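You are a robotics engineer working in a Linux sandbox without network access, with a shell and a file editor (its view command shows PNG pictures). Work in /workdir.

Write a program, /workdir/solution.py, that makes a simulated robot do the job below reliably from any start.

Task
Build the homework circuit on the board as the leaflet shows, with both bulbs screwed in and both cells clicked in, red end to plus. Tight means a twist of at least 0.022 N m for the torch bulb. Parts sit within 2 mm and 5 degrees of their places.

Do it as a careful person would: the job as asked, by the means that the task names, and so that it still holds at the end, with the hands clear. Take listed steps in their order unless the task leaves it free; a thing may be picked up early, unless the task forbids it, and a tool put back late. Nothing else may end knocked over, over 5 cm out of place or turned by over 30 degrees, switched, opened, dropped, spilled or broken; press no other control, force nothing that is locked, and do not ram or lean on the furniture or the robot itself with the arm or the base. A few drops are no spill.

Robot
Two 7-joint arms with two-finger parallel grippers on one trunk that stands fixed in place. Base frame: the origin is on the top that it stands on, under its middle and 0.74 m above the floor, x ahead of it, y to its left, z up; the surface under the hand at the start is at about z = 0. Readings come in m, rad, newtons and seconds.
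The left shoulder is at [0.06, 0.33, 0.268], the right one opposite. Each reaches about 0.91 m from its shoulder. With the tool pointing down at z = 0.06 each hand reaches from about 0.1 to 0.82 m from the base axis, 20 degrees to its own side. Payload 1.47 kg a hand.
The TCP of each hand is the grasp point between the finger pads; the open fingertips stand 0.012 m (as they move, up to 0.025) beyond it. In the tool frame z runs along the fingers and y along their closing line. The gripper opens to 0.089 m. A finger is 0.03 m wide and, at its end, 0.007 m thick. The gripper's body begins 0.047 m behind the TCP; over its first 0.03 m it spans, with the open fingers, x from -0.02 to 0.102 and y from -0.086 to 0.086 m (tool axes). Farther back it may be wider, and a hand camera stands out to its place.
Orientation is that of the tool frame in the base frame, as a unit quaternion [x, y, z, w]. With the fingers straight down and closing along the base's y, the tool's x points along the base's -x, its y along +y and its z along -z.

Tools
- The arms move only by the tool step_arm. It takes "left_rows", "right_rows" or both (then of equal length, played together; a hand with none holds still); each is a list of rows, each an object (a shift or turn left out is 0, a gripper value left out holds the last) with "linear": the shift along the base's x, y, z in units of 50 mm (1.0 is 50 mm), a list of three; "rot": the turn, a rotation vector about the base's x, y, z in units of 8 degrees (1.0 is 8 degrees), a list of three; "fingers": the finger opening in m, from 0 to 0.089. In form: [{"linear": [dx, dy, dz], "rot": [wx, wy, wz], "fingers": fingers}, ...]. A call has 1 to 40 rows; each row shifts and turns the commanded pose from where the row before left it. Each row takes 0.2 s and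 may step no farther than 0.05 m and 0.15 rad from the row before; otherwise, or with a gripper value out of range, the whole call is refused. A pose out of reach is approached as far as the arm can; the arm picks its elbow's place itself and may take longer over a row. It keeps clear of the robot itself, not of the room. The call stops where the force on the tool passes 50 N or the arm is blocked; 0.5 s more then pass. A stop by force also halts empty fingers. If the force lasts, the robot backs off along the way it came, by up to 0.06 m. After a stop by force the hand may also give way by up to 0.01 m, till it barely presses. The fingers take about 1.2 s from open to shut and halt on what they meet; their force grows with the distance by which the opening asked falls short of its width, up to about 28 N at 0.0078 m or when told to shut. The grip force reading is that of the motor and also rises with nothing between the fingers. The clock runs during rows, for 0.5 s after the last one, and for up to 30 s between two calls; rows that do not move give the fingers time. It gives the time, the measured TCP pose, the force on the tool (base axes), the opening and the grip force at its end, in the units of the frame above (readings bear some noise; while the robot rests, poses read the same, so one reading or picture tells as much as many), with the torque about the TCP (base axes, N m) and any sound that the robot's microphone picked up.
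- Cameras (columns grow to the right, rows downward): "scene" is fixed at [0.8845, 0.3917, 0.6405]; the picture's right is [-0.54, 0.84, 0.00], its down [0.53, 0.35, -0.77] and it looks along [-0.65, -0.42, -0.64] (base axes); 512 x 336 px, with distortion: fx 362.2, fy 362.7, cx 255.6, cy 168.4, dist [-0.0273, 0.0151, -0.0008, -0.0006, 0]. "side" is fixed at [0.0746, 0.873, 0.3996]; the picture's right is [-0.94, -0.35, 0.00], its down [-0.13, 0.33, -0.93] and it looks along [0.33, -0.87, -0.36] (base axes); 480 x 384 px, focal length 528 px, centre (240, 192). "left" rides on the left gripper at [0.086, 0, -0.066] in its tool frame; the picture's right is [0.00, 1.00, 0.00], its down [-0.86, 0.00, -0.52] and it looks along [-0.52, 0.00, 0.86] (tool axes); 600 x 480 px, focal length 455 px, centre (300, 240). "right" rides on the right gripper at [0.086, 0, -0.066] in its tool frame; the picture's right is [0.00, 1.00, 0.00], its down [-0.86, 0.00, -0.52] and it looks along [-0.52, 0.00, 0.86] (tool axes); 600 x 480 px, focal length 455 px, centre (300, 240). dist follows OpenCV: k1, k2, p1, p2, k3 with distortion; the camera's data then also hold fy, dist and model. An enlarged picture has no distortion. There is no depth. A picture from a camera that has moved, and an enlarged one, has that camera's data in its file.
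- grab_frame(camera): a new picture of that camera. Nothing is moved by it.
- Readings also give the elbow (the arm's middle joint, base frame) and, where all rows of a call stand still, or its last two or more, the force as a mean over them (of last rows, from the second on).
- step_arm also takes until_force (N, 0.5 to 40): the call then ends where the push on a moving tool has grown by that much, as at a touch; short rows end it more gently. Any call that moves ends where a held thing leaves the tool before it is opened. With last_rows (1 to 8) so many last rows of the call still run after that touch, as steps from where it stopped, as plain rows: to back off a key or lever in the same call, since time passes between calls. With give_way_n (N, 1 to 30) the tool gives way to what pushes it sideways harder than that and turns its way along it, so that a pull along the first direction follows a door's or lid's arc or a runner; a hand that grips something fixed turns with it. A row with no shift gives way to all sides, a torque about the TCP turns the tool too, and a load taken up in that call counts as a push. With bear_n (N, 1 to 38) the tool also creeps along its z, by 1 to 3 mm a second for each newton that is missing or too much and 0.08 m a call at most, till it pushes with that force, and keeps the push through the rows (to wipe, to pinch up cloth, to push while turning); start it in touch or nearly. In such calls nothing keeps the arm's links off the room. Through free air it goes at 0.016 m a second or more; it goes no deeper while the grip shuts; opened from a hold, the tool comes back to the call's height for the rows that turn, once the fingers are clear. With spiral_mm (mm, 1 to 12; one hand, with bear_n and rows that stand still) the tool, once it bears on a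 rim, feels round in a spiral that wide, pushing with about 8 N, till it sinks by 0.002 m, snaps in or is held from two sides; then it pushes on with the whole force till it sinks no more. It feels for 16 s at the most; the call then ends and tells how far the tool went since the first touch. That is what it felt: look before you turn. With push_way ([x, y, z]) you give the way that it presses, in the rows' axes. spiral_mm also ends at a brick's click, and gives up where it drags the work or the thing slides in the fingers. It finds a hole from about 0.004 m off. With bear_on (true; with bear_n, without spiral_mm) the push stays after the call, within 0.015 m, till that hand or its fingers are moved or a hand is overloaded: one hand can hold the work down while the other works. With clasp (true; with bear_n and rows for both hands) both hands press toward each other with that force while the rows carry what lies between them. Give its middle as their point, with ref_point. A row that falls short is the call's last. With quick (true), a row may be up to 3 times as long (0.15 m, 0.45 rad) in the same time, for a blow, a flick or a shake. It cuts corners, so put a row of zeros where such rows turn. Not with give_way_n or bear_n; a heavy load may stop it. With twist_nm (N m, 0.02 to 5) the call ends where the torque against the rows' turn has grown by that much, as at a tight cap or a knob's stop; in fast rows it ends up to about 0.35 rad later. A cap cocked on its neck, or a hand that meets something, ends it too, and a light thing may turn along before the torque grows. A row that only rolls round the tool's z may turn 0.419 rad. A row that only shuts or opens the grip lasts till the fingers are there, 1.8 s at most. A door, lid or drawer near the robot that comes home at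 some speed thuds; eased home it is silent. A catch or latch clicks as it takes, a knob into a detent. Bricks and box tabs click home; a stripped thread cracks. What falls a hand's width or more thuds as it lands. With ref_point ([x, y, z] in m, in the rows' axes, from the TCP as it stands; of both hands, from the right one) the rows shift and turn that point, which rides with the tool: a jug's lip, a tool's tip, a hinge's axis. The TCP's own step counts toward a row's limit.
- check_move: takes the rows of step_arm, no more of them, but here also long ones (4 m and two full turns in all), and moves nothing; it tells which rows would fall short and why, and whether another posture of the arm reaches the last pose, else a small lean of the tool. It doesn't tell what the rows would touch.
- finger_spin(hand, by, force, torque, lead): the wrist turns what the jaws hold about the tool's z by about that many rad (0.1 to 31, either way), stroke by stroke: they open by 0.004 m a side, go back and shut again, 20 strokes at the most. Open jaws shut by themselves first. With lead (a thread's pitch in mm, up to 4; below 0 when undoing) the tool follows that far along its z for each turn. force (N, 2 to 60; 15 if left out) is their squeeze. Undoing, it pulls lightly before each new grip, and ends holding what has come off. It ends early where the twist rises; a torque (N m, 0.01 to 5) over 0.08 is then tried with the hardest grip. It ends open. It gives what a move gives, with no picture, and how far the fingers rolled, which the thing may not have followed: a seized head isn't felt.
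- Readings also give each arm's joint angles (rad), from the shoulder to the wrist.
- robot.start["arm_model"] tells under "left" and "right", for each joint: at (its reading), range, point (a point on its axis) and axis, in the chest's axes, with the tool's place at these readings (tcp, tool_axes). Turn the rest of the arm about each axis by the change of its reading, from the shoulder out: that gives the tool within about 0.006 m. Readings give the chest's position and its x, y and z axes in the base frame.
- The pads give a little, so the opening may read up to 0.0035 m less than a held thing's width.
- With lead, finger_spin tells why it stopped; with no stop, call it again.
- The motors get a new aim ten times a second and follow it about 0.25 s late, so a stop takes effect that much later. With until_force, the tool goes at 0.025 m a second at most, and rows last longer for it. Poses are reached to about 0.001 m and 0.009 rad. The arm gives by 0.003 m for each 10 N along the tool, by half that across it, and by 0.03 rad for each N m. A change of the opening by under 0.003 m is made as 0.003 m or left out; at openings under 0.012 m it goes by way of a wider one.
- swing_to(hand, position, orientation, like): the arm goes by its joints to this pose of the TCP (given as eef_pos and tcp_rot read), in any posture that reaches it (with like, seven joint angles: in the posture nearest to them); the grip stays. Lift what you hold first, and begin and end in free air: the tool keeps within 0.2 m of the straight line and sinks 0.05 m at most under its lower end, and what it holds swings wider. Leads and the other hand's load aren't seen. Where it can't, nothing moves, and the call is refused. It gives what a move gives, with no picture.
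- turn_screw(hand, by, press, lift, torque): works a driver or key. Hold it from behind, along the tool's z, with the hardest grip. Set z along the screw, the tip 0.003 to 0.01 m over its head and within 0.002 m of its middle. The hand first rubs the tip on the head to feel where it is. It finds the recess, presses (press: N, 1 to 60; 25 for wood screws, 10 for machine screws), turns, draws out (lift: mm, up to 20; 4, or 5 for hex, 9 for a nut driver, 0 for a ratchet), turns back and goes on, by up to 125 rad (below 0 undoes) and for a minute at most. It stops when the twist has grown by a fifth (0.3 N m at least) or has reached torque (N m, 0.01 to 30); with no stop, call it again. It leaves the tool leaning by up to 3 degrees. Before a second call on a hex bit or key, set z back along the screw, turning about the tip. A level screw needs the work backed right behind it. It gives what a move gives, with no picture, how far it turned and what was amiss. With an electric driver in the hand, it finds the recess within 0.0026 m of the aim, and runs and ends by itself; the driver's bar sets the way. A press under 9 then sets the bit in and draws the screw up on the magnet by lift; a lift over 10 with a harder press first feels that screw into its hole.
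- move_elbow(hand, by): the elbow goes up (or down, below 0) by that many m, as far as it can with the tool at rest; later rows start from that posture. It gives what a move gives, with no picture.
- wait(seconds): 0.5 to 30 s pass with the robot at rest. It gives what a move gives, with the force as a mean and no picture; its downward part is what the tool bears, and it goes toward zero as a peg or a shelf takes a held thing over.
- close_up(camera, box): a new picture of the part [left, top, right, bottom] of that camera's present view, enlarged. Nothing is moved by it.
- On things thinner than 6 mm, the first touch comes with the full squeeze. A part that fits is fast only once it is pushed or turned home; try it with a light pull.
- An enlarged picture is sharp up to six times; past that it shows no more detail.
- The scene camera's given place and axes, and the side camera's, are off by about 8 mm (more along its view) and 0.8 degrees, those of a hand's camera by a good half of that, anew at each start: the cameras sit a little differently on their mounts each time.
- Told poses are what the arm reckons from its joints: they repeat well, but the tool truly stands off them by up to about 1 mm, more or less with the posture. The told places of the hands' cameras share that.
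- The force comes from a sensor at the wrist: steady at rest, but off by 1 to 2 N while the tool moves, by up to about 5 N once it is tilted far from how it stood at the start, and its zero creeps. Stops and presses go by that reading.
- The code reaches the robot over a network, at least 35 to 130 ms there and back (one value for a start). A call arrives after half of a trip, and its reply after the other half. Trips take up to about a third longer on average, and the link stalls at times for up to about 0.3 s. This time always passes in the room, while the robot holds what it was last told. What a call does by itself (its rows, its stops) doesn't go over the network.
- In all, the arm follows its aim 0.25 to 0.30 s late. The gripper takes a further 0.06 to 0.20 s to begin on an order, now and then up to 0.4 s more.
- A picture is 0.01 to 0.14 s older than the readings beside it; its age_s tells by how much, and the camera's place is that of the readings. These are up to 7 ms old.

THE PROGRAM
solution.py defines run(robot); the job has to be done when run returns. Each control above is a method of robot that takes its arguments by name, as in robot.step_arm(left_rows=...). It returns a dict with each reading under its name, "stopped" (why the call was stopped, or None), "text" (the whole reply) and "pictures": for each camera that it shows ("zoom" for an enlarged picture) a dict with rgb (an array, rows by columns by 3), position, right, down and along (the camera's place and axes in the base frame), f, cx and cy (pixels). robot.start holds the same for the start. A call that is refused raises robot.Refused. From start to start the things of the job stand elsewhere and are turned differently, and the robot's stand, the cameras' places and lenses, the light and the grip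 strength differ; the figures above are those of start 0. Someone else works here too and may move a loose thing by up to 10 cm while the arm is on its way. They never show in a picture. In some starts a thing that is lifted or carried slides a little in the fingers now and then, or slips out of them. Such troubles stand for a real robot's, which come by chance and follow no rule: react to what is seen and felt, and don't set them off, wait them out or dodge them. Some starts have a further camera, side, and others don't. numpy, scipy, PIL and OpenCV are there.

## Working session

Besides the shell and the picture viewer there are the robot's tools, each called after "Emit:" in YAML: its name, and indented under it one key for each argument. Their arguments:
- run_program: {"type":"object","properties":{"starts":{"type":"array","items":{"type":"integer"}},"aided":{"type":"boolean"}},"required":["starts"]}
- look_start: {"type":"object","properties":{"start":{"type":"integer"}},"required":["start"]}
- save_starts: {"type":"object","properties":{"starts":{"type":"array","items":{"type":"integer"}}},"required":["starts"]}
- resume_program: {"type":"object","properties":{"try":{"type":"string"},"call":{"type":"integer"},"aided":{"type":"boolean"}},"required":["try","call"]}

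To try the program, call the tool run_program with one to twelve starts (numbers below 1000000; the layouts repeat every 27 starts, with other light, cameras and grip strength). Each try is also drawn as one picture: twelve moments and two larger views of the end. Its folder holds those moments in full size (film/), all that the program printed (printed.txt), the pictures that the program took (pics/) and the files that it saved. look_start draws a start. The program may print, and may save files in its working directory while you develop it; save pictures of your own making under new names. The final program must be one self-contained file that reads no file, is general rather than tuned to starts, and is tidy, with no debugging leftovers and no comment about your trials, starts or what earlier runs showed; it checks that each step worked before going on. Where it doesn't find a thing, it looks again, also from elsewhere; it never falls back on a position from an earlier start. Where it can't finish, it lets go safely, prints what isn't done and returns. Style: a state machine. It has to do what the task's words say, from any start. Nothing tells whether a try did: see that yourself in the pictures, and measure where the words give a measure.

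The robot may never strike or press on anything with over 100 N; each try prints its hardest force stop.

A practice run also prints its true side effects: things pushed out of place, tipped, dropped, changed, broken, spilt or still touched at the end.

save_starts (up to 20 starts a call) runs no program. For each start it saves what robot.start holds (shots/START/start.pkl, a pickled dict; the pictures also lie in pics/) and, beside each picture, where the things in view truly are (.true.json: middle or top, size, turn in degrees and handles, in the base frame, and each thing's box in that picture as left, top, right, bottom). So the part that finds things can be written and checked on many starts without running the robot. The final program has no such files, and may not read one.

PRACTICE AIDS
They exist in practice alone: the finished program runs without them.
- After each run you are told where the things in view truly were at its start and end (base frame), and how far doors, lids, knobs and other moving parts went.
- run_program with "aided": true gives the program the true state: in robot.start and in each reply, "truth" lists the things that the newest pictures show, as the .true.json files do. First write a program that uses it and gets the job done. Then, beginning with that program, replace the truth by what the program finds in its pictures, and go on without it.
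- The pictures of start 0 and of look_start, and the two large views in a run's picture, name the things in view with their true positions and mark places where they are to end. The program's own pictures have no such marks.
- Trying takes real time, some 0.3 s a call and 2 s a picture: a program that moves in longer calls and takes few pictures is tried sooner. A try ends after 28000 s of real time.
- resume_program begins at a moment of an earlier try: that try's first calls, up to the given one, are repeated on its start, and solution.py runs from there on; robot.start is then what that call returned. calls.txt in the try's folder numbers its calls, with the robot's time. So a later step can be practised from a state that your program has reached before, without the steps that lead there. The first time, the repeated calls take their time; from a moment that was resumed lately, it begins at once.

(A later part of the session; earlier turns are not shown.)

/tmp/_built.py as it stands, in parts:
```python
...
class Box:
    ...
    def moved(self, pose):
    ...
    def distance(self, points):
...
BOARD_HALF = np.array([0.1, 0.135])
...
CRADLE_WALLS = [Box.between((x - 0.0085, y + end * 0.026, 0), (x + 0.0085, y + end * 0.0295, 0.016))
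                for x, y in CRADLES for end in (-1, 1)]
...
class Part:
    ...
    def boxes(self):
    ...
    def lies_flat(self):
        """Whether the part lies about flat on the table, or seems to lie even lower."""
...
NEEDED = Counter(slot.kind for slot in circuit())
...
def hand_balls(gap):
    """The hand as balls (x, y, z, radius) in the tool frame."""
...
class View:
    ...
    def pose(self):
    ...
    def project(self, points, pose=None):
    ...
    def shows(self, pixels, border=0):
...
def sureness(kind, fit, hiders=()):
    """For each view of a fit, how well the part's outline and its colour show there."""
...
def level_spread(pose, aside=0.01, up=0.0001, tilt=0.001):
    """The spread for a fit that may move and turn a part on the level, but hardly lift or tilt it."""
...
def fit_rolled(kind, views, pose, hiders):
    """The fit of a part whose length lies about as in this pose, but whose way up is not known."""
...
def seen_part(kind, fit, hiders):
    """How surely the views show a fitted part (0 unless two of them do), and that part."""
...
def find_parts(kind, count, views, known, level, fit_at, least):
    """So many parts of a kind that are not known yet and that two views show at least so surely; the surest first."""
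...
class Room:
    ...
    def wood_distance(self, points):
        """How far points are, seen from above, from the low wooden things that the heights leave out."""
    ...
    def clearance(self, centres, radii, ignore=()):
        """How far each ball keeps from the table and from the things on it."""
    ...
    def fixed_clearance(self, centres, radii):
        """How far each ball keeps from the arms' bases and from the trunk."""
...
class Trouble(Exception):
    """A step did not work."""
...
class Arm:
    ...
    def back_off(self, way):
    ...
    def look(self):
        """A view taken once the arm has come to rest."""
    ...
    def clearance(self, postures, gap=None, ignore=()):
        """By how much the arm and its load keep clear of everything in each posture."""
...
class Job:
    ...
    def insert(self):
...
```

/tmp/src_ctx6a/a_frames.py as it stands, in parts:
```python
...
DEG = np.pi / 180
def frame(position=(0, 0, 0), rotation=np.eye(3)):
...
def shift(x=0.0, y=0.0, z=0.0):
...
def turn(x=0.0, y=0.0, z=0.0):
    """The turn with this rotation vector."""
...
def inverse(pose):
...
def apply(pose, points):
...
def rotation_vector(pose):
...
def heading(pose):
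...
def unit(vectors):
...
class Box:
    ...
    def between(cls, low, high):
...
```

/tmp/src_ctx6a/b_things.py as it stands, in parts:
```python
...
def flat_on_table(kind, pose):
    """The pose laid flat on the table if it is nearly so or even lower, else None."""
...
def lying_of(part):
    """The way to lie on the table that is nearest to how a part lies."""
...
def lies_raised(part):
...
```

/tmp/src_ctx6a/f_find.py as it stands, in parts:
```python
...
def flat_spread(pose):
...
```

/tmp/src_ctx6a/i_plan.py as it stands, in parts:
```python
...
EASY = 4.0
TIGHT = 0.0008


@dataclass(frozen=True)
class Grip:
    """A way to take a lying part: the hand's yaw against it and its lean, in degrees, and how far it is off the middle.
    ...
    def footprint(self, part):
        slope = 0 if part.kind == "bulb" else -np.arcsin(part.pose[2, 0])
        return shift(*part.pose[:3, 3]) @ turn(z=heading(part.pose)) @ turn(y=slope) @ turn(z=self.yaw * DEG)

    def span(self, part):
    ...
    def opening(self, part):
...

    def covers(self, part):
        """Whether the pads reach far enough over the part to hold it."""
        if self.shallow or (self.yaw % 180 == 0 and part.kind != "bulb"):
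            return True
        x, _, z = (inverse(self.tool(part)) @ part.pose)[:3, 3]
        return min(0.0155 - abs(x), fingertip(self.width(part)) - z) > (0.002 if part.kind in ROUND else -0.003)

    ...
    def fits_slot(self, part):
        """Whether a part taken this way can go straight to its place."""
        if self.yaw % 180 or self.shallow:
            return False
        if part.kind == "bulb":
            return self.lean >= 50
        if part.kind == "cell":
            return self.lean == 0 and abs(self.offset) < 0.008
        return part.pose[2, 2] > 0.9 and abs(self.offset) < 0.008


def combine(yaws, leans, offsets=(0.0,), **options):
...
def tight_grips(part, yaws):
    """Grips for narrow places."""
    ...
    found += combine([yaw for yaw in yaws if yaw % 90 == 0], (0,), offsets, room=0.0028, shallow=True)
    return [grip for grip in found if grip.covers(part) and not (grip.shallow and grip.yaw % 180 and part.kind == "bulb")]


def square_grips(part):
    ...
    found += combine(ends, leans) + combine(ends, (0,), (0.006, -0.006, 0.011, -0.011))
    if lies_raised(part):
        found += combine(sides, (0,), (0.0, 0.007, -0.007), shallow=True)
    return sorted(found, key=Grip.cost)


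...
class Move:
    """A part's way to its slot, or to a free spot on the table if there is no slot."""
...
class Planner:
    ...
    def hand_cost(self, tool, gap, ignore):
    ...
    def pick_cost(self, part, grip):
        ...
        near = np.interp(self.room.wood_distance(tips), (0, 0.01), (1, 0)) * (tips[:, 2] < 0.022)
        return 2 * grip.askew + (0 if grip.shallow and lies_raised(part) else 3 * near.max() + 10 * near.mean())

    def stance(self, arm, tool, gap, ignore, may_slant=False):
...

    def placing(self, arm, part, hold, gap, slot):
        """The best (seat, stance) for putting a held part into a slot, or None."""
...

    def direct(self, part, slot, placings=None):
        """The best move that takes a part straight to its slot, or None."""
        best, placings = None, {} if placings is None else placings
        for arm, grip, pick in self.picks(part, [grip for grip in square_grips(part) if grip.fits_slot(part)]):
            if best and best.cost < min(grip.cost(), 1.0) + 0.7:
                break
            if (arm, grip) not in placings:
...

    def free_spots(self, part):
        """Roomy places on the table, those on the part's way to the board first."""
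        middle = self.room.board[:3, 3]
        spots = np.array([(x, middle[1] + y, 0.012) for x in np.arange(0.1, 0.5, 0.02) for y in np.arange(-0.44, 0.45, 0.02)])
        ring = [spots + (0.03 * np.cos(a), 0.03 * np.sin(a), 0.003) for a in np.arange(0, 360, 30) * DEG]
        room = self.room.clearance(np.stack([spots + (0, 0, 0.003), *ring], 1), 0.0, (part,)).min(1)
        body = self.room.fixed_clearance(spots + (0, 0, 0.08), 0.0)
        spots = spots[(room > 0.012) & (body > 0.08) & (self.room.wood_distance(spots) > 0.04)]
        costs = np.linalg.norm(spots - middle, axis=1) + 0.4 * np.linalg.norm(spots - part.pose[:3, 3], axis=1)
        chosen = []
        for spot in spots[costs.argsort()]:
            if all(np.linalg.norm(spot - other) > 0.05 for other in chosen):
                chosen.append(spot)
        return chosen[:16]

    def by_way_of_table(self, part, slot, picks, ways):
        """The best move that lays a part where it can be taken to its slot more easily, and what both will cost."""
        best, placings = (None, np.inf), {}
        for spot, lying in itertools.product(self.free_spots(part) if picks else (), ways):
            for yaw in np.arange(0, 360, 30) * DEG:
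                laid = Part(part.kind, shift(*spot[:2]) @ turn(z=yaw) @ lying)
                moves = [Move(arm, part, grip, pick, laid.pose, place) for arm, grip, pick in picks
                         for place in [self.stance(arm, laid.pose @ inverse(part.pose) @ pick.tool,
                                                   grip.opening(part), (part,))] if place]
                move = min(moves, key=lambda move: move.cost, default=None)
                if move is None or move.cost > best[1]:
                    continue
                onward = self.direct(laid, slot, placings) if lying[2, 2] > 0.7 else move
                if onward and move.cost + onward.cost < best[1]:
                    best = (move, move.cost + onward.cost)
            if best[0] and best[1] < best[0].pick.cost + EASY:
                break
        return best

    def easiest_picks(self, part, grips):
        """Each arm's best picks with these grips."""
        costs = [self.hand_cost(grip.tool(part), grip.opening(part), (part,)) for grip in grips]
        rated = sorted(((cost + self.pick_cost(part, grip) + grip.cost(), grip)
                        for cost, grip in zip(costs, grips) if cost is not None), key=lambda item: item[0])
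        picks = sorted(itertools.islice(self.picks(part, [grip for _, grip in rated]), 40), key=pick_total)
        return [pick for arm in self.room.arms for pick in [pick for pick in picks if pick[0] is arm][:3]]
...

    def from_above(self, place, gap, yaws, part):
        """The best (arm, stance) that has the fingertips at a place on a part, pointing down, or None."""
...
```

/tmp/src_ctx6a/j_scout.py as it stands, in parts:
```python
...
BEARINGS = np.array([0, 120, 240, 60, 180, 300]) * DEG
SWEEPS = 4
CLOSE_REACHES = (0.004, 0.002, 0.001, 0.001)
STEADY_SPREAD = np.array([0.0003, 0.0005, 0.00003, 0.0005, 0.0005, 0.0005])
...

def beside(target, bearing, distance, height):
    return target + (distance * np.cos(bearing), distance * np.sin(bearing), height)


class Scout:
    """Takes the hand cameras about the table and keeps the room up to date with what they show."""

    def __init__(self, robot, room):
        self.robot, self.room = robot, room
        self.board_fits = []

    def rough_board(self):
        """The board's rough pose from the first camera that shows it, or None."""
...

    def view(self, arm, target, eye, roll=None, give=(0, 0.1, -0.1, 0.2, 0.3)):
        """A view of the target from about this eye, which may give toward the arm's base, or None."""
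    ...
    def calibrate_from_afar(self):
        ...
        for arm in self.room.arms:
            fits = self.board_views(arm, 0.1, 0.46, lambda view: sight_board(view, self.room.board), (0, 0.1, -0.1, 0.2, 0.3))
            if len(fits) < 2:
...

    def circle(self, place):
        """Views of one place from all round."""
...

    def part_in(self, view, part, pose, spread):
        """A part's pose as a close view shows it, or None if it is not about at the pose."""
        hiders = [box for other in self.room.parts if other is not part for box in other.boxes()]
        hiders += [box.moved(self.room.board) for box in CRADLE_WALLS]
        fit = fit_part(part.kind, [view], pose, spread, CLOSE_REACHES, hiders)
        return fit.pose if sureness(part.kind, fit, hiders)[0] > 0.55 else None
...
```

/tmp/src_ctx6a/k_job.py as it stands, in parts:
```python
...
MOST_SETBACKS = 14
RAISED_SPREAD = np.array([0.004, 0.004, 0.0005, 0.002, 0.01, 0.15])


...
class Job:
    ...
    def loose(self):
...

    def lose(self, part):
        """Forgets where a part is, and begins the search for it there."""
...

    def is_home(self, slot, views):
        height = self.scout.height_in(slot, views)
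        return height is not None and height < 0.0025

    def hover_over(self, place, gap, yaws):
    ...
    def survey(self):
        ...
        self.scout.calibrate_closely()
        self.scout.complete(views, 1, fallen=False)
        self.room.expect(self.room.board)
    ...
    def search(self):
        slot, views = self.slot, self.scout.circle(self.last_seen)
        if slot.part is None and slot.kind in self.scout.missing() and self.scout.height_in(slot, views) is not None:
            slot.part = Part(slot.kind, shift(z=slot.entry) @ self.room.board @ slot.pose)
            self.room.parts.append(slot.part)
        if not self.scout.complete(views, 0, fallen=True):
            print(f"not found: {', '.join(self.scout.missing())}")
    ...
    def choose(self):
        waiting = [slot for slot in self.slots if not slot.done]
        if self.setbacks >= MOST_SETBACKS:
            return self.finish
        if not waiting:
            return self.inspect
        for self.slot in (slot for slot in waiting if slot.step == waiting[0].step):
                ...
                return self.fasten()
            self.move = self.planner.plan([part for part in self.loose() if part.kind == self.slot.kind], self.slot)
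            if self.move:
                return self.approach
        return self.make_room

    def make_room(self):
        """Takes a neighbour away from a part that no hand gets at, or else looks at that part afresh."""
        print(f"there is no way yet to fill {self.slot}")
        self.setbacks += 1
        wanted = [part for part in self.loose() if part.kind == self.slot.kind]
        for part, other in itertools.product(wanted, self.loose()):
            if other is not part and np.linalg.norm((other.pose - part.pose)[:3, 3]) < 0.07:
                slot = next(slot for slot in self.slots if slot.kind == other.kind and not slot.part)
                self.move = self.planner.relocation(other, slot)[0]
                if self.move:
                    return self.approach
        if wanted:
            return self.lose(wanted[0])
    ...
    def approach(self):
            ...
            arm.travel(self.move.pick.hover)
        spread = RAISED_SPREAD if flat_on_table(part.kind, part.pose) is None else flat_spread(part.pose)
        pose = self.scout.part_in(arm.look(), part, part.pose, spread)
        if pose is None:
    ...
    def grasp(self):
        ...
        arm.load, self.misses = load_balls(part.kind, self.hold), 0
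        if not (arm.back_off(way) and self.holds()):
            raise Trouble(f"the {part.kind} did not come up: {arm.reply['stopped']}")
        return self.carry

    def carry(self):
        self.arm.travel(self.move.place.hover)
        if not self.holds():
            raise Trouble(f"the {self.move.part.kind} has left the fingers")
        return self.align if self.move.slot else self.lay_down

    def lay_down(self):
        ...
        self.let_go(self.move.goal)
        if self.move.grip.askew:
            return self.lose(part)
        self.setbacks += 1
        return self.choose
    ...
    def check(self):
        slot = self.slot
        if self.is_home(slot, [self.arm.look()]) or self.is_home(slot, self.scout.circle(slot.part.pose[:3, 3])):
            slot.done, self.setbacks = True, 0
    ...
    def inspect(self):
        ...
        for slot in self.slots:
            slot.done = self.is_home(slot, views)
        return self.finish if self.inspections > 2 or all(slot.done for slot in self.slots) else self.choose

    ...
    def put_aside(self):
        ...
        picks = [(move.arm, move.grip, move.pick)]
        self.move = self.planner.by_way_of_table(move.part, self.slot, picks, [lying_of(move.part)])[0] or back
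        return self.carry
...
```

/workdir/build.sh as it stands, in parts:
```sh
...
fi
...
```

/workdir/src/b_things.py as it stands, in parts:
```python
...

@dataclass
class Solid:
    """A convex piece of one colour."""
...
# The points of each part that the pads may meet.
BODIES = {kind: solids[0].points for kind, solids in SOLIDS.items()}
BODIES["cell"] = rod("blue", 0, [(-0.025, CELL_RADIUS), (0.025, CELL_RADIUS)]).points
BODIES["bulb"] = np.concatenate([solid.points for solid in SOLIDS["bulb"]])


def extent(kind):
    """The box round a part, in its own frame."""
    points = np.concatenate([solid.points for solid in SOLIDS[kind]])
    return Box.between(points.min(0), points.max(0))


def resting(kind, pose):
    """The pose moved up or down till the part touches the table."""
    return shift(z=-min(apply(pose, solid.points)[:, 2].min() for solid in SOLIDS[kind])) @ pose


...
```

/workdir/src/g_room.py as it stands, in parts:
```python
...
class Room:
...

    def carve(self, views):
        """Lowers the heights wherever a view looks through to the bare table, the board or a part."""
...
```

```bash
cd /workdir && python - <<'E'
import sys; sys.path.insert(0,'tools')
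from ed import *
edit('b_things.py',
('''BODIES = {kind: solids[0].points for kind, solids in SOLIDS.items()}
BODIES["cell"] = rod("blue", 0, [(-0.025, CELL_RADIUS), (0.025, CELL_RADIUS)]).points
BODIES["bulb"] = np.concatenate([solid.points for solid in SOLIDS["bulb"]])
''','''BODIES = {kind: np.concatenate([solid.points for solid in solids]) for kind, solids in SOLIDS.items()}
BODIES["cell"] = rod("blue", 0, [(-0.025, CELL_RADIUS), (0.025, CELL_RADIUS)]).points
'''),
('''    points = np.concatenate([solid.points for solid in SOLIDS[kind]])
    return Box.between(points.min(0), points.max(0))
''','''    return Box.between(BODIES[kind].min(0), BODIES[kind].max(0))
'''),
('''    return shift(z=-min(apply(pose, solid.points)[:, 2].min() for solid in SOLIDS[kind])) @ pose
''','''    return shift(z=-apply(pose, BODIES[kind])[:, 2].min()) @ pose
'''),
('''
}


ROUND =''','''
}
ROUND ='''),
)
edit('i_plan.py',
('''TIGHT = 0.0008
''','''TIGHT = 0.0008
TOPPLE = 25 * DEG
STEEPEST = 67 * DEG
'''),
('''        slope = 0 if part.kind == "bulb" else -np.arcsin(part.pose[2, 0])
        return shift(*part.pose[:3, 3]) @ turn(z=heading(part.pose)) @ turn(y=slope) @ turn(z=self.yaw * DEG)
''','''        bed = turn(z=heading(part.pose)) if part.kind == "bulb" else part.pose @ inverse(part.lying)
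        return frame(part.pose[:3, 3], bed[:3, :3]) @ turn(z=self.yaw * DEG)
'''),
('''    def covers(self, part):
        """Whether the pads reach far enough over the part to hold it."""
        if self.shallow or (self.yaw % 180 == 0 and part.kind != "bulb"):
            return True
''','''    def suits(self, part):
        """Whether the pads reach far enough over the part to hold it, and keep off a switch's button."""
        if part.kind == "switch" and abs(self.footprint(part)[:3, 1] @ part.pose[:3, 2]) > 0.1:
            return False
        if self.shallow:
            return part.kind != "bulb" or self.yaw % 180 == 0
        if self.yaw % 180 == 0 and part.kind != "bulb" and not part.tipped:
            return True
'''),
('''        if self.yaw % 180 or self.shallow:
            return False
        if part.kind == "bulb":
            return self.lean >= 50
        if part.kind == "cell":
            return self.lean == 0 and abs(self.offset) < 0.008
        return part.pose[2, 2] > 0.9 and abs(self.offset) < 0.008
''','''        if self.yaw % 180 or self.shallow or part.tipped or abs(self.offset) > 0.008:
            return False
        return {"bulb": self.lean >= 50, "cell": self.lean == 0}.get(part.kind, True)
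'''),
('''    return [grip for grip in found if grip.covers(part) and not (grip.shallow and grip.yaw % 180 and part.kind == "bulb")]
''','''    return [grip for grip in found if grip.suits(part)]
'''),
('''    if lies_raised(part):
        found += combine(sides, (0,), (0.0, 0.007, -0.007), shallow=True)
    return sorted(found, key=Grip.cost)
''','''    if part.raised:
        found += combine(sides, (0,), (0.0, 0.007, -0.007), shallow=True)
    return sorted(found, key=Grip.cost)


def righting_ways(part):
    """The poses on the table from which a tipped part topples the right way up, or from its top onto a side."""
    for lying in LYINGS[part.kind][3:5] if part.lying[2, 2] < -0.5 else LYINGS[part.kind][:1]:
        roll = rotation_vector(lying @ inverse(part.lying))
        yield resting(part.kind, turn(*(roll - TOPPLE * unit(roll))) @ part.lying)


def can_lay(grip, part, pose):
    """Whether the hand keeps above the table when it brings a part into this pose."""
    tool, balls = pose @ inverse(part.pose) @ grip.tool(part), hand_balls(grip.opening(part))
    return -tool[2, 2] > np.cos(STEEPEST) and (apply(tool, balls[:, :3])[:, 2] - balls[:, 3]).min() > 2 * TIGHT
'''),
('''grip.shallow and lies_raised(part) else''','''grip.shallow and part.raised else'''),
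)
between('i_plan.py','    def free_spots(self, part):','    def from_above(','''    def free_spots(self, part):
        """Roomy places on the table, those on the part's way to the board first."""
        middle = self.room.board[:3, 3]
        spots = np.array([(x, middle[1] + y, 0.015)
                          for x in np.arange(0.1, 0.5, 0.02) for y in np.arange(-0.44, 0.45, 0.02)])
        ring = [beside(spots, bearing, 0.03, 0) for bearing in np.arange(0, 360, 30) * DEG]
        room = self.room.clearance(np.stack([spots, *ring], 1), 0.0, (part,)).min(1)
        body = self.room.fixed_clearance(spots + (0, 0, 0.077), 0.0)
        spots = spots[(room > 0.012) & (body > 0.08) & (self.room.wood_distance(spots) > 0.04)]
        costs = np.linalg.norm(spots - middle, axis=1) + 0.4 * np.linalg.norm(spots - part.pose[:3, 3], axis=1)
        chosen = []
        for spot in spots[costs.argsort()]:
            if all(np.linalg.norm(spot - other) > 0.05 for other in chosen):
                chosen.append(spot)
        return chosen[:16]

    def onward_cost(self, part, slot, placings):
        """What it will cost to take a part from a free spot: to its slot, or to be righted."""
        if part.tipped:
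            return min(map(pick_total, self.picks(part, combine((0, 90, 180, 270), (0,)))), default=np.inf)
        move = self.direct(part, slot, placings)
        return move.cost if move else np.inf

    def by_way_of_table(self, part, slot, picks, way):
        """The best move that lays a part this way on a free spot, and what it costs with the move after it."""
        best, placings = (None, np.inf), {}
        for spot in self.free_spots(part) if picks else ():
            for yaw in np.arange(0, 360, 30) * DEG:
                laid = Part(part.kind, shift(*spot[:2]) @ turn(z=yaw) @ way)
                moves = [Move(arm, part, grip, pick, laid.pose, place) for arm, grip, pick in picks
                         for place in [self.stance(arm, laid.pose @ inverse(part.pose) @ pick.tool,
                                                   grip.opening(part), (part,))] if place]
                move = min(moves, key=lambda move: move.cost, default=None)
                if move and move.cost < best[1]:
                    cost = move.cost + self.onward_cost(Part(part.kind, laid.flattened()), slot, placings)
                    best = (move, cost) if cost < best[1] else best
            if best[0] and best[1] < best[0].pick.cost + EASY * (1 + part.tipped):
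                break
        return best

    def easiest_picks(self, part, grips):
        """Each arm's best picks with these grips, no two of them turned alike."""
        costs = [self.hand_cost(grip.tool(part), grip.opening(part), (part,)) for grip in grips]
        rated = sorted(((cost + self.pick_cost(part, grip) + grip.cost(), grip)
                        for cost, grip in zip(costs, grips) if cost is not None), key=lambda item: item[0])
        best = {}
        for pick in sorted(itertools.islice(self.picks(part, [grip for _, grip in rated]), 40), key=pick_total):
            arm, grip, _ = pick
            best.setdefault((arm, grip.yaw, grip.lean), pick)
        return [pick for arm in self.room.arms for pick in [pick for pick in best.values() if pick[0] is arm][:3]]

    def righting(self, part, slot):
        """The best (move, cost) that rolls a tipped part toward the right way up."""
        grips = tight_grips(part, (0, 90, 180, 270))
        return min((self.by_way_of_table(
            part, slot, self.easiest_picks(part, [grip for grip in grips if can_lay(grip, part, way)]), way)
            for way in righting_ways(part)), key=lambda item: item[1])

    def relocation(self, part, slot):
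        """The best (move, cost) by way of the table. A tipped part is rolled on the way, if there is room for it."""
        if part.tipped:
            rolled = self.righting(part, slot)
            if rolled[0]:
                return rolled
        grips = [] if part.tipped else [grip for grip in square_grips(part) if abs(grip.lean) <= 30]
        picks = self.easiest_picks(part, grips)
        if min(map(pick_total, picks), default=np.inf) > EASY:
            picks += self.easiest_picks(part, tight_grips(part, range(0, 360, 15)))
        return self.by_way_of_table(part, slot, picks, part.lying)

''')
edit('j_scout.py',('''def beside(target, bearing, distance, height):
    return target + (distance * np.cos(bearing), distance * np.sin(bearing), height)


''',''))
edit('a_frames.py',('''@dataclass
class Box:''','''def beside(target, bearing, distance, height):
    return target + (distance * np.cos(bearing), distance * np.sin(bearing), height)


@dataclass
class Box:'''))
E
cat > tools/fallplan.py <<'E'
import sys; sys.path.insert(0,'/workdir/tools')
from dev import *
def show(m): return 'NONE' if m is None else '%s%s(%d,%d,%.0f%s) pick %.1f place %.1f lean %.0f'%('' if m.slot else 'T:',m.arm.hand[0],m.grip.yaw,m.grip.lean,m.grip.offset*1000,'s'*m.grip.shallow,m.pick.cost,m.place.cost,np.arccos(-m.place.tool[2,2])/DEG)
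F=pickle.load(open('/workdir/viz/falls.pkl','rb'))
for name,o in F.items():
    if not o or (sys.argv[1:] and name not in sys.argv[1:] and name.split('.')[0] not in sys.argv[1:]): continue
    room=room_at(o[0],o[4]); room.parts=[Part(*k) for k in o[3]]; part=Part(o[1],o[2]); room.parts.append(part); P=Planner(room)
    slots=[s for s in circuit() if s.kind==part.kind and not any(np.linalg.norm(p.pose[:2,3]-(room.board@s.pose)[:2,3])<0.005 and p.kind==s.kind for p in room.parts)]
    out=[]
    for k in range(5):
        t=time.time(); i=[k for k,l in enumerate(LYINGS[part.kind]) if l is part.lying][0]; m=P.plan([part],slots[-1]); out.append('L%d %s [%.0fs]'%(i,show(m),time.time()-t))
        if m is None or m.slot: break
        part.pose=m.goal; part.pose=part.flattened()
    print(name,part.kind,' | '.join(out),flush=True)
E
(python tools/fallplan.py 30 33 34 35 > /tmp/fp1.txt 2>&1 &) ; python tools/fallplan.py 36 38 39 53; sleep 20; cat /tmp/fp1.txt
```

```text
36.0 switch L3 T:l(90,-12,-11) pick 0.3 place 0.9 lean 53 [1s] | L0 r(180,0,0) pick 0.2 place 0.2 lean 0 [0s]
36.1 resistor L0 T:r(270,-15,0) pick 0.2 place 0.3 lean 15 [3s] | L0 r(0,0,6) pick 0.2 place 0.2 lean 0 [0s]
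36.2 link L0 r(0,0,0) pick 0.2 place 0.3 lean 0 [0s]
36.4 link L0 T:r(90,36,-7) pick 1.4 place 0.2 lean 36 [3s] | L0 r(0,0,0) pick 0.2 place 0.3 lean 0 [0s]
38.0 resistor L4 T:l(270,-24,-7) pick 0.4 place 0.7 lean 41 [1s] | L0 l(0,0,0) pick 0.2 place 0.2 lean 0 [0s]
38.2 link L0 T:l(90,0,0s) pick 1.0 place 0.3 lean 0 [3s] | L0 l(0,0,0) pick 0.3 place 0.2 lean 0 [0s]
38.3 link L5 T:l(270,-24,-7) pick 0.3 place 0.4 lean 41 [1s] | L4 T:l(270,-12,-11) pick 1.1 place 0.8 lean 53 [1s] | L0 l(180,0,0) pick 0.2 place 0.2 lean 0 [0s]
39.1 link L3 T:l(90,-12,-11) pick 0.5 place 1.5 lean 53 [1s] | L0 l(180,0,0) pick 0.2 place 0.2 lean 0 [0s]
39.2 link L5 T:l(90,36,7) pick 2.1 place 0.2 lean 29 [1s] | L4 T:l(270,-24,-7) pick 0.5 place 0.6 lean 41 [1s] | L0 l(0,0,6) pick 0.2 place 0.2 lean 0 [0s]
39.6 bulb L0 l(180,50,0) pick 2.6 place 0.6 lean 43 [3s]
53.0 resistor L3 T:r(90,0,0s) pick 0.8 place 0.2 lean 0 [9s] | L3 T:l(270,36,7) pick 0.5 place 0.2 lean 29 [1s] | L0 l(0,0,0) pick 0.3 place 0.3 lean 0 [0s]
53.1 link L3 T:l(90,-12,-11) pick 3.6 place 1.3 lean 53 [1s] | L0 r(0,0,0) pick 0.2 place 0.2 lean 0 [0s]
53.2 link L3 T:r(90,-12,-11) pick 0.3 place 1.4 lean 53 [1s] | L0 r(0,0,0) pick 0.2 place 0.2 lean 0 [0s]
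30.0 switch L4 T:r(270,0,-4s) pick 0.3 place 3.5 lean 65 [0s] | L0 l(180,-15,0) pick 0.5 place 0.5 lean 15 [0s]
33.0 switch L4 T:r(270,-24,-7) pick 0.4 place 0.8 lean 41 [1s] | L0 r(180,0,0) pick 0.5 place 0.2 lean 0 [0s]
33.2 holder L3 T:r(90,-12,-11) pick 1.0 place 1.0 lean 53 [1s] | L0 r(180,0,0) pick 0.6 place 0.3 lean 0 [0s]
33.3 link L0 T:r(225,-24,-11) pick 2.3 place 0.2 lean 24 [3s] | L0 r(180,0,0) pick 0.3 place 0.2 lean 0 [0s]
33.4 link L5 T:r(90,-24,-7) pick 0.9 place 0.5 lean 41 [2s] | L3 T:r(0,0,0) pick 0.3 place 0.2 lean 0 [3s] | L3 T:l(270,36,7) pick 3.6 place 2.5 lean 29 [1s] | L0 l(0,0,0) pick 0.3 place 0.2 lean 0 [0s]
34.0 switch L4 T:r(270,0,-7s) pick 0.8 place 4.0 lean 65 [0s] | L0 l(0,0,0) pick 0.2 place 0.2 lean 0 [0s]
34.1 resistor L3 T:r(270,-24,0) pick 0.3 place 0.1 lean 24 [4s] | L3 T:l(270,36,7) pick 1.1 place 1.1 lean 29 [1s] | L0 r(0,0,0) pick 0.2 place 0.2 lean 0 [0s]
```

```bash
cd /workdir && cat /tmp/fp1.txt | tail -n +8; python - <<'E'
import sys; sys.path.insert(0,'tools')
from dev import *
for kind,i in (('link',3),('link',5),('switch',3),('resistor',1),('cell',1)):
    p=Part(kind,LYINGS[kind][i])
    for way in righting_ways(p):
        print(kind,i,[(g.yaw,g.lean,int(g.offset*1000),'s'*g.shallow) for g in tight_grips(p,(0,90,180,270)) if can_lay(g,p,way)])
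F=pickle.load(open('/workdir/viz/falls.pkl','rb'))
for name in ('33.4','34.1'):
    o=F[name]; room=room_at(o[0],o[4]); room.parts=[Part(*k) for k in o[3]]; part=Part(o[1],o[2]); room.parts.append(part); P=Planner(room); slot=[s for s in circuit() if s.kind==part.kind][-1]
    if name=='33.4': m=P.plan([part],slot); part.pose=m.goal; part.pose=part.flattened()
    print(name,part.pose[:3,3],heading(part.pose)/DEG)
    way=next(righting_ways(part)); G=[g for g in tight_grips(part,(0,90,180,270)) if can_lay(g,part,way)]
    print([(g.yaw,g.lean,g.offset,P.hand_cost(g.tool(part),g.opening(part),(part,))) for g in G])
    print([(a.hand,g,s.cost) for a,g,s in P.easiest_picks(part,G)])
E
```

```text
link 3 [(90, 0, -7, ''), (90, 0, -11, ''), (90, -12, -11, ''), (90, -24, -7, ''), (90, -24, -11, ''), (90, -36, -7, ''), (90, -36, -11, ''), (90, -50, 0, ''), (90, -50, -4, ''), (90, -50, -7, ''), (270, 24, 7, ''), (270, 24, 11, ''), (270, 36, 7, ''), (270, 36, 11, ''), (270, 50, 0, ''), (270, 50, 4, ''), (270, 50, 7, ''), (90, 0, -4, 's'), (90, 0, -7, 's'), (90, 0, -11, 's')]
link 5 [(90, 0, -7, ''), (90, 0, -11, ''), (90, -12, -7, ''), (90, -12, -11, ''), (90, -24, -7, ''), (90, -24, -11, ''), (90, -36, -7, ''), (90, -36, -11, ''), (90, -50, 0, ''), (90, -50, -4, ''), (90, -50, -7, ''), (270, 24, 7, ''), (270, 24, 11, ''), (270, 36, 7, ''), (270, 36, 11, ''), (270, 50, 0, ''), (270, 50, 4, ''), (270, 50, 7, ''), (90, 0, -4, 's'), (90, 0, -7, 's'), (90, 0, -11, 's')]
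link 5 [(90, 24, 7, ''), (90, 24, 11, ''), (90, 36, 7, ''), (90, 36, 11, ''), (90, 50, 0, ''), (90, 50, 4, ''), (90, 50, 7, ''), (270, 0, -7, ''), (270, 0, -11, ''), (270, -12, -7, ''), (270, -12, -11, ''), (270, -24, -7, ''), (270, -24, -11, ''), (270, -36, -7, ''), (270, -36, -11, ''), (270, -50, 0, ''), (270, -50, -4, ''), (270, -50, -7, ''), (270, 0, -4, 's'), (270, 0, -7, 's'), (270, 0, -11, 's')]
switch 3 [(90, 0, -7, ''), (90, 0, -11, ''), (90, -12, -11, ''), (90, -24, -7, ''), (90, -24, -11, ''), (90, -36, -7, ''), (90, -36, -11, ''), (90, -50, 0, ''), (90, -50, -4, ''), (90, -50, -7, ''), (270, 24, 7, ''), (270, 24, 11, ''), (270, 36, 7, ''), (270, 36, 11, ''), (270, 50, 0, ''), (270, 50, 4, ''), (270, 50, 7, ''), (90, 0, -4, 's'), (90, 0, -7, 's'), (90, 0, -11, 's')]
resistor 1 [(0, 24, 4, ''), (0, 24, 7, ''), (0, 24, 11, ''), (0, 36, 0, ''), (0, 36, 4, ''), (0, 36, 7, ''), (0, 36, 11, ''), (0, 50, 0, ''), (0, 50, 4, ''), (0, 50, -4, ''), (0, 50, 7, ''), (180, 0, 0, ''), (180, 0, -4, ''), (180, 0, -7, ''), (180, 0, -11, ''), (180, -12, -4, ''), (180, -12, -7, ''), (180, -12, -11, ''), (180, -24, -4, ''), (180, -24, -7, ''), (180, -24, -11, ''), (180, -36, 0, ''), (180, -36, -4, ''), (180, -36, -7, ''), (180, -36, -11, ''), (180, -50, 0, ''), (180, -50, 4, ''), (180, -50, -4, ''), (180, -50, -7, ''), (180, 0, 0, 's'), (180, 0, 4, 's'), (180, 0, -4, 's'), (180, 0, -7, 's'), (180, 0, -11, 's')]
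cell 1 [(0, 50, 0, ''), (0, 50, -4, ''), (180, 0, -4, ''), (180, 0, -7, ''), (180, 0, -11, ''), (180, -12, -4, ''), (180, -12, -7, ''), (180, -50, 0, ''), (180, -50, 4, ''), (180, 0, 0, 's'), (180, 0, -4, 's'), (180, 0, -7, 's'), (180, 0, -11, 's')]
33.4 [0.167 0.039 0.009] -90.00000000000001
[(90, 0, -0.007, None), (90, 0, -0.011, None), (90, -12, -0.011, None), (90, -24, -0.007, None), (90, -24, -0.011, None), (90, -36, -0.007, None), (90, -36, -0.011, None), (90, -50, 0.0, None), (90, -50, -0.004, None), (90, -50, -0.007, None), (270, 24, 0.007, None), (270, 24, 0.011, None), (270, 36, 0.007, None), (270, 36, 0.011, None), (270, 50, 0.0, None), (270, 50, 0.004, None), (270, 50, 0.007, None), (90, 0, -0.004, None), (90, 0, -0.007, None), (90, 0, -0.011, None)]
[]
34.1 [0.163 0.219 0.009] -127.08604114354208
[(90, 0, -0.007, None), (90, 0, -0.011, None), (90, -12, -0.011, None), (90, -24, -0.007, None), (90, -24, -0.011, None), (90, -36, -0.007, None), (90, -36, -0.011, None), (90, -50, 0.0, None), (90, -50, -0.004, None), (90, -50, -0.007, None), (270, 24, 0.007, None), (270, 24, 0.011, None), (270, 36, 0.007, None), (270, 36, 0.011, None), (270, 50, 0.0, None), (270, 50, 0.004, None), (270, 50, 0.007, None), (90, 0, -0.004, None), (90, 0, -0.007, None), (90, 0, -0.011, None)]
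[]
```

```bash
cd /workdir && python - <<'E'
import sys; sys.path.insert(0,'tools')
from ed import *
edit('i_plan.py',
('''            return min(map(pick_total, self.picks(part, combine((0, 90, 180, 270), (0,)))), default=np.inf)
''','''            grips = [grip for grip in combine(SQUARE_YAWS, (-24,), (-0.007,))
                     if any(can_lay(grip, part, way) for way in righting_ways(part))]
            return min(map(pick_total, self.picks(part, grips)), default=np.inf)
'''),
('''tight_grips(part, (0, 90, 180, 270))''','''tight_grips(part, SQUARE_YAWS)'''),
('''TOPPLE = 25 * DEG
''','''SQUARE_YAWS = (0, 90, 180, 270)
TOPPLE = 25 * DEG
'''),
('''combine(SQUARE_YAWS, (-24,), (-0.007,))''','''combine(SQUARE_YAWS, (0, -24), (-0.007,))'''),
)
between('j_scout.py','    def circle(self, place):','    def part_in(','''    def circle(self, place, distance=0.1, height=0.3):
        """Views of one place from all round."""
        return self.views([(place, beside(place, bearing, distance, height)) for bearing in BEARINGS[:3]])

    def missing(self):
        return NEEDED - Counter(part.kind for part in self.room.parts)

    def hiders(self, part):
        """The boxes that may hide some of a part."""
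        return ([box for other in self.room.parts if other is not part for box in other.boxes()]
                + [box.moved(self.room.board) for box in CRADLE_WALLS])

    def confirmed(self, part, views):
        """A part that was found lying anyhow, as close views from the side show it, or None if they show none."""
        close, hiders = self.circle(part.pose[:3, 3], 0.13, 0.2), self.hiders(part)
        views = close + [view for view in views if view.shows(view.project(part.pose[:3, 3]), 15)][:3]
        fit = fit_rolled(part.kind, views, part.pose, hiders)
        sure, _, seen = seen_part(part.kind, fit, hiders)
        if sure > 0.6 and (len(close) < 2 or sureness(part.kind, fit, hiders)[:len(close)].max() > 0.6):
            return seen
        self.look_alikes.append(part)
        return None

    def add_parts(self, views, tumbled, strict=True):
        """Puts the missing parts that these views show into the room, and tells whether all are there now."""
        for level, kind in itertools.product((0.0, 0.014), self.missing()):
            fit_at = fit_tumbled if tumbled and kind != "bulb" else fit_lying
            least = 0.85 if strict and kind == "bulb" else 0.65
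            known = self.room.parts + self.look_alikes
            found = find_parts(kind, self.missing()[kind], views, known, level, fit_at, least)
            self.room.parts += filter(None, [self.confirmed(part, views) if tumbled else part for part in found])
        return not self.missing()

    def complete(self, views, first_round, tumbled):
        """Adds to the views till they show every part."""
        self.look_alikes = []
        for round_ in range(first_round, SWEEPS):
            if self.add_parts(views, tumbled, strict=round_ < 2):
                return True
            views += self.sweep(round_)
        return self.add_parts(views, tumbled=True, strict=False)

''')
edit('j_scout.py',
('''        hiders = [box for other in self.room.parts if other is not part for box in other.boxes()]
        hiders += [box.moved(self.room.board) for box in CRADLE_WALLS]
''','''        hiders = self.hiders(part)
'''),
('''        self.board_fits = []

    def rough''','''        self.board_fits, self.look_alikes = [], []

    def rough'''),
('''    def view(self, arm, target, eye, roll=None, give=(0, 0.1, -0.1, 0.2, 0.3)):''','''    def view(self, arm, target, eye, roll=None, give=GIVE):'''),
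('''SWEEPS = 4
''','''GIVE = (0, 0.1, -0.1, 0.2, 0.3)
SWEEPS = 4
'''),
('''self.room.board), (0, 0.1, -0.1, 0.2, 0.3))''','''self.room.board), GIVE)'''),
)
edit('k_job.py',
('''RAISED_SPREAD = np.array([0.004, 0.004, 0.0005, 0.002, 0.01, 0.15])
''',''),
('''        self.scout.complete(views, 1, fallen=False)''','''        self.scout.complete(views, 1, tumbled=False)'''),
('''        if slot.part is None and slot.kind in self.scout.missing() and self.scout.height_in(slot, views) is not None:
            slot.part = Part(slot.kind, shift(z=slot.entry) @ self.room.board @ slot.pose)
            self.room.parts.append(slot.part)
        if not self.scout.complete(views, 0, fallen=True):''','''        if slot.part is None and slot.kind in self.scout.missing() and self.sits(slot, views, slot.entry):
            slot.part = Part(slot.kind, shift(z=slot.entry) @ self.room.board @ slot.pose)
            self.room.parts.append(slot.part)
        if not self.scout.complete(views, 0, tumbled=True):'''),
('''    def is_home(self, slot, views):
        height = self.scout.height_in(slot, views)
        return height is not None and height < 0.0025
''','''    def sits(self, slot, views, above=0.0):
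        """Whether the views show a part in the slot, no higher than this above its final pose."""
        height = self.scout.height_in(slot, views)
        return height is not None and height < above + 0.0025
'''),
('''        if self.is_home(slot, [self.arm.look()]) or self.is_home(slot, self''','''        if self.sits(slot, [self.arm.look()]) or self.sits(slot, self'''),
('''self.is_home(slot, views)
        return self.finish''','''self.sits(slot, views)
        return self.finish'''),
('''        if self.setbacks >= MOST_SETBACKS:
            return self.finish
''','''        if self.setbacks >= MOST_SETBACKS:
            print("giving up after too many setbacks in a row")
            return self.finish
'''),
('''            self.move = self.planner.plan([part for part in self.loose() if part.kind == self.slot.kind], self.slot)
            if self.move:
''','''            parts = [part for part in self.loose() if part.kind == self.slot.kind]
            strays = [part for part in parts if self.room.on_board(part)]
            self.move = self.planner.plan(strays, self.slot)
            self.move = self.move or self.planner.plan([part for part in parts if part not in strays], self.slot)
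            if self.move:
'''),
('''        """Takes a neighbour away from a part that no hand gets at, or else looks at that part afresh."""''',
 '''        """Takes away what lies near the slot or near a part that no hand gets at, or else looks at that part afresh."""'''),
('''        for part, other in itertools.product(wanted, self.loose()):
            if other is not part and np.linalg.norm((other.pose - part.pose)[:3, 3]) < 0.07:
''','''        for pose, other in itertools.product([self.room.board @ self.slot.pose] + [part.pose for part in wanted],
                                             self.loose()):
            if 0 < np.linalg.norm((other.pose - pose)[:3, 3]) < 0.07:
'''),
('''        spread = RAISED_SPREAD if flat_on_table(part.kind, part.pose) is None else flat_spread(part.pose)
''','''        spread = level_spread(part.pose) if part.lies_flat() else level_spread(part.pose, 0.004, 0.0005, 0.005)
'''),
('''        if self.move.grip.askew:
            return self.lose(part)
''','''        if self.move.grip.askew or not part.lies_flat():
            return self.lose(part)
'''),
('''[lying_of(move.part)])[0] or back''','''move.part.lying)[0] or back'''),
('''        if not (arm.back_off(way) and self.holds()):
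            raise Trouble(f"the {part.kind} did not come up: {arm.reply['stopped']}")
''','''        if not (arm.back_off(way) and self.holds()):
            raise Trouble(f"the {part.kind} did not come up with the hand: {arm.reply['stopped']}")
'''),
('''        if not self.holds():
            part.pose, self.hold''','''        if not self.holds():
            print(f"the {part.kind} has slipped out of the fingers")
            part.pose, self.hold'''),
)
edit('g_room.py',('''    def carve(self, views):''','''    def on_board(self, part):
        return (abs((inverse(self.board) @ part.pose)[:2, 3]) < BOARD_HALF + 0.01).all()

    def carve(self, views):'''))
edit('i_plan.py',('''        """The best move that takes a part straight to its slot, or None."""
        best, placings = None, {} if placings is None else placings
''','''        """The best move that takes a part straight to its slot, or None."""
        if self.is_blocked(slot, part):
            return None
        best, placings = None, {} if placings is None else placings
'''),
('''    def placing(self''','''    def is_blocked(self, slot, part):
        """Whether a part other than this one lies in the way into a slot."""
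        balls = load_balls(slot.kind, shift(z=slot.entry + 0.002) @ self.room.board @ slot.pose)
        return any(box.distance(balls[:, :3]).min() < balls[0, 3] - 0.005
                   for other in self.room.parts if other is not part for box in other.boxes())

    def placing(self'''))
E
sed -n 1,25p src/k_job.py
```

```text
# ---------------------------------------------------------------------------------------------------------------------
# The job
# ---------------------------------------------------------------------------------------------------------------------

START_HEIGHT = 0.36
ABOVE_SEAT = 0.015
TOUCH = 4.0
CELL_PUSHES = (20.0, 40.0)
BULB_TWIST = 0.06
BULB_PITCH_MM = 1.8
MOST_SETBACKS = 14


def load_balls(kind, hold):
    """Balls that cover a held part, in the tool frame."""
    span = extent(kind)
    radius = span.half[1:].max()
    centres = [(x, 0, 0) for x in np.linspace(-1, 1, 5) * (span.half[0] - 0.7 * radius)]
    return np.insert(apply(hold @ span.pose, centres), 3, radius, axis=1)


class Job:
    """A state machine: each state is a method that returns the next state, or raises Trouble to get to recover."""

    def __init__(self, robot):
```

```bash
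cd /workdir && python - <<'E'
import sys; sys.path.insert(0,'tools')
from ed import *
between('i_plan.py','    def is_blocked(','    def placing(','')
edit('i_plan.py',('''        if self.is_blocked(slot, part):
            return None
''',''))
edit('g_room.py',('''        return (abs((inverse(self.board) @ part.pose)[:2, 3]) < BOARD_HALF + 0.01).all()''',
'''        return part.raised and (abs((inverse(self.board) @ part.pose)[:2, 3]) < BOARD_HALF + 0.01).all()'''))
between('k_job.py','''            parts = [part for part in self.loose() if part.kind == self.slot.kind]
            strays''','''            if self.move:
                return self.approach
        return self.make_room''','''            self.move = self.next_move()
''')
between('k_job.py','    def make_room(self):','''        if wanted:''','''    def make_room(self):
        """Takes a neighbour away from a part that no hand gets at, or else looks at that part afresh."""
        print(f"there is no way yet to fill {self.slot}")
        self.setbacks += 1
        wanted = [part for part in self.loose() if part.kind == self.slot.kind]
        for part, other in itertools.product(wanted, self.loose()):
            if other is not part and np.linalg.norm((other.pose - part.pose)[:3, 3]) < 0.07:
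                self.move = self.clearing(other)
                if self.move:
                    return self.approach
''')
edit('k_job.py',('''    def lose(self, part):''','''    def clearing(self, part):
        """A move that takes a part out of the way, or None."""
        slot = next(slot for slot in self.slots if slot.kind == part.kind and not slot.part)
        return self.planner.relocation(part, slot)[0]

    def next_move(self):
        """A move that takes up what has fallen onto the board, or else one toward filling the slot, or None."""
        strays = [part for part in self.loose() if self.room.on_board(part)]
        for part in strays:
            move = self.planner.plan([part], self.slot) if part.kind == self.slot.kind else self.clearing(part)
            if move:
                return move
        parts = [part for part in self.loose() if part.kind == self.slot.kind and part not in strays]
        return self.planner.plan(parts, self.slot)

    def lose(self, part):'''))
E
./build.sh && python -m pyflakes solution.py 2>/dev/null; python - <<'E'
import ast,builtins,re
s=open('/workdir/solution.py').read(); t=ast.parse(s)
names={n.id for n in ast.walk(t) if isinstance(n,ast.Name) and isinstance(n.ctx,ast.Load)}
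defs={n.id for n in ast.walk(t) if isinstance(n,ast.Name) and isinstance(n.ctx,ast.Store)}|{n.name for n in ast.walk(t) if isinstance(n,(ast.FunctionDef,ast.ClassDef))}|{n.arg for n in ast.walk(t) if isinstance(n,ast.arg)}|{(a.asname or a.name) for n in ast.walk(t) if isinstance(n,(ast.Import,ast.ImportFrom)) for a in n.names}|{n.name for n in ast.walk(t) if isinstance(n,ast.ExceptHandler)}
print('undefined',names-defs-set(dir(builtins)))
top=[n.name for n in ast.walk(t) if isinstance(n,(ast.FunctionDef,ast.ClassDef))]+[x.id for n in t.body if isinstance(n,ast.Assign) for tt in n.targets for x in ast.walk(tt) if isinstance(x,ast.Name)]
print('unused',[n for n in top if len(re.findall(r'\b'+n+r'\b',s))<2])
print('long',[i+1 for i,l in enumerate(s.split('\n')) if len(l)>120])
E
```

```text
2185 solution.py
undefined set()
unused ['__post_init__', '__str__']
long [453, 698, 711, 770, 880, 908, 1011, 1189, 1312, 1324]
```

```bash
cd /workdir && cat > tools/lint.py <<'E'
import ast,builtins,re
s=open('/workdir/solution.py').read(); t=ast.parse(s)
names={n.id for n in ast.walk(t) if isinstance(n,ast.Name) and isinstance(n.ctx,ast.Load)}
defs={n.id for n in ast.walk(t) if isinstance(n,ast.Name) and isinstance(n.ctx,ast.Store)}|{n.name for n in ast.walk(t) if isinstance(n,(ast.FunctionDef,ast.ClassDef))}|{n.arg for n in ast.walk(t) if isinstance(n,ast.arg)}|{(a.asname or a.name) for n in ast.walk(t) if isinstance(n,(ast.Import,ast.ImportFrom)) for a in n.names}|{n.name for n in ast.walk(t) if isinstance(n,ast.ExceptHandler)}
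print('undefined',names-defs-set(dir(builtins)))
top=[n.name for n in ast.walk(t) if isinstance(n,(ast.FunctionDef,ast.ClassDef))]+[x.id for n in t.body if isinstance(n,ast.Assign) for tt in n.targets for x in ast.walk(tt) if isinstance(x,ast.Name)]
print('unused',[n for n in top if len(re.findall(r'\b'+n+r'\b',s))<2 and n[:2]!='__'])
for i,l in enumerate(s.split('\n')):
    if len(l)>120: print(i+1,l)
E
python tools/lint.py
cat > tools/survfind.py <<'E'
import sys; sys.path.insert(0,'/workdir/tools')
from dev import *
runs=sys.argv[2:]; tumbled=sys.argv[1]=='t'
for run in runs:
    R=recs(run,'survey'); cams={h:Camera(*c) for h,c in recs(run,'approach')[0]['cams'].items()}
    V=[View(r['pic'],cams[r['cam']],r['gaps'][r['cam']]) for r in R]; V=[v for v in V if v.eye[2]>0.3]; tr={}
    for r in R:
        for x in r['truth'] or []:
            if x['name'] in KIND: tr[x['name'],tuple(x['centre'])]=x
    t0=time.time(); parts=[]
    for level in (0,0.014):
        for kind,c in (NEEDED-Counter(p.kind for p in parts)).items(): parts+=find_parts(kind,c,V,parts,level,fit_lying,0.85 if kind=='bulb' else 0.65)
    errs=[]
    for p in parts:
        t=min((x for x in tr.values() if KIND[x['name']]==p.kind),key=lambda x:np.linalg.norm(x['centre']-p.pose[:3,3]))
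        e=np.linalg.norm((extent(p.kind).moved(p.pose).pose[:3,3]-t['centre']))*1000; dy=(heading(p.pose)/DEG-t['yaw']+180)%360-180
        if e>3 or (p.kind=='cell' and abs(dy)>5) or p.tipped: errs.append((p.kind,round(e,1),round(dy),p.tipped))
    s='%s views %d found %d %.0fs %s %s'%(run,len(V),len(parts),time.time()-t0,dict(NEEDED-Counter(p.kind for p in parts)) or '',errs or '')
    if tumbled:
        t0=time.time(); F=[]
        for level in (0,0.014):
            for kind in NEEDED: F+=find_parts(kind,1,V,parts,level,fit_lying if kind=='bulb' else fit_tumbled,0.65)
        s+=' | false %s %.0fs'%([(p.kind,np.round(p.pose[:3,3],3).tolist()) for p in F],time.time()-t0)
    print(s,flush=True)
E
export OMP_NUM_THREADS=1; (python tools/survfind.py t $(cd runs; ls -d 025_*) > /tmp/s1.txt 2>&1 &) ; timeout 560 python tools/survfind.py t $(cd runs; ls -d 023_* 026_*); cat /tmp/s1.txt
```

```text
undefined set()
unused []
453         self.lens = np.array([[picture["f"], 0, picture["cx"] - 0.5], [0, picture["f"], picture["cy"] - 0.5], [0, 0, 1]])
698         return np.concatenate([edges.misses(board, edges.view.tool @ nudge(six) @ CAMERA_MOUNT @ edges.view.camera.offset)
711         tints = np.concatenate([edges.view.at(edges.view.project(bare)) for edges in found if edges.view.camera is camera])
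770                 return step * np.roll(like, 4, 1) * (1 - (0.7 if solid.colour == "pale" else 0.95) * np.roll(like, -4, 1))
880     fits = [fit_part(kind, views, pose @ turn(x=roll * DEG), TUMBLED_SPREAD, reaches[1:], hiders) for roll in FACE_MARKS]
908     guesses = np.hstack([views[0].on_level(spot, dice.uniform(0.007, 0.04, (600, 1))), unit(dice.normal(size=(600, 3)))])
1011             self.heights[(np.linalg.norm(offset, axis=-1) < 0.2) & (near_board | (offset[..., 0] < 0.1))] = UNDER_SHOULDER
1189         return self.follow([shift(*share * way) @ self.aim @ turn(*share * spin @ self.aim[:3, :3]) for share in shares],
1312                 ranked = sorted(ranked + [(found[1] + penalty, found[0])] if found else ranked, key=lambda item: item[0])
1324         choices = [(stand @ turn(z=side * out * DEG) @ shift(0.38, 0, 0.4) @ turn(z=np.pi) @ TOOL_DOWN, (80 - out) / 100)
023_start28 views 24 found 13 2s   | false [('link', [0.688, -0.002, 0.021]), ('bulb', [0.532, 0.513, 0.025])] 109s
023_start29 views 24 found 13 2s   | false [('bulb', [0.375, 0.114, 0.011]), ('bulb', [0.375, 0.044, 0.013])] 131s
023_start31 views 24 found 13 2s   | false [('bulb', [0.373, -0.056, 0.012])] 123s
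023_start32 views 24 found 13 18s   | false [] 154s
025_start43 views 24 found 13 10s   | false [('bulb', [0.646, 0.036, 0.011])] 107s
025_start44 views 24 found 13 2s   | false [('bulb', [0.534, -0.067, 0.024])] 119s
025_start45 views 24 found 13 13s   | false [('bulb', [0.374, -0.055, 0.012])] 121s
025_start46 views 24 found 13 3s   | false [('bulb', [0.374, -0.055, 0.013])] 166s
```

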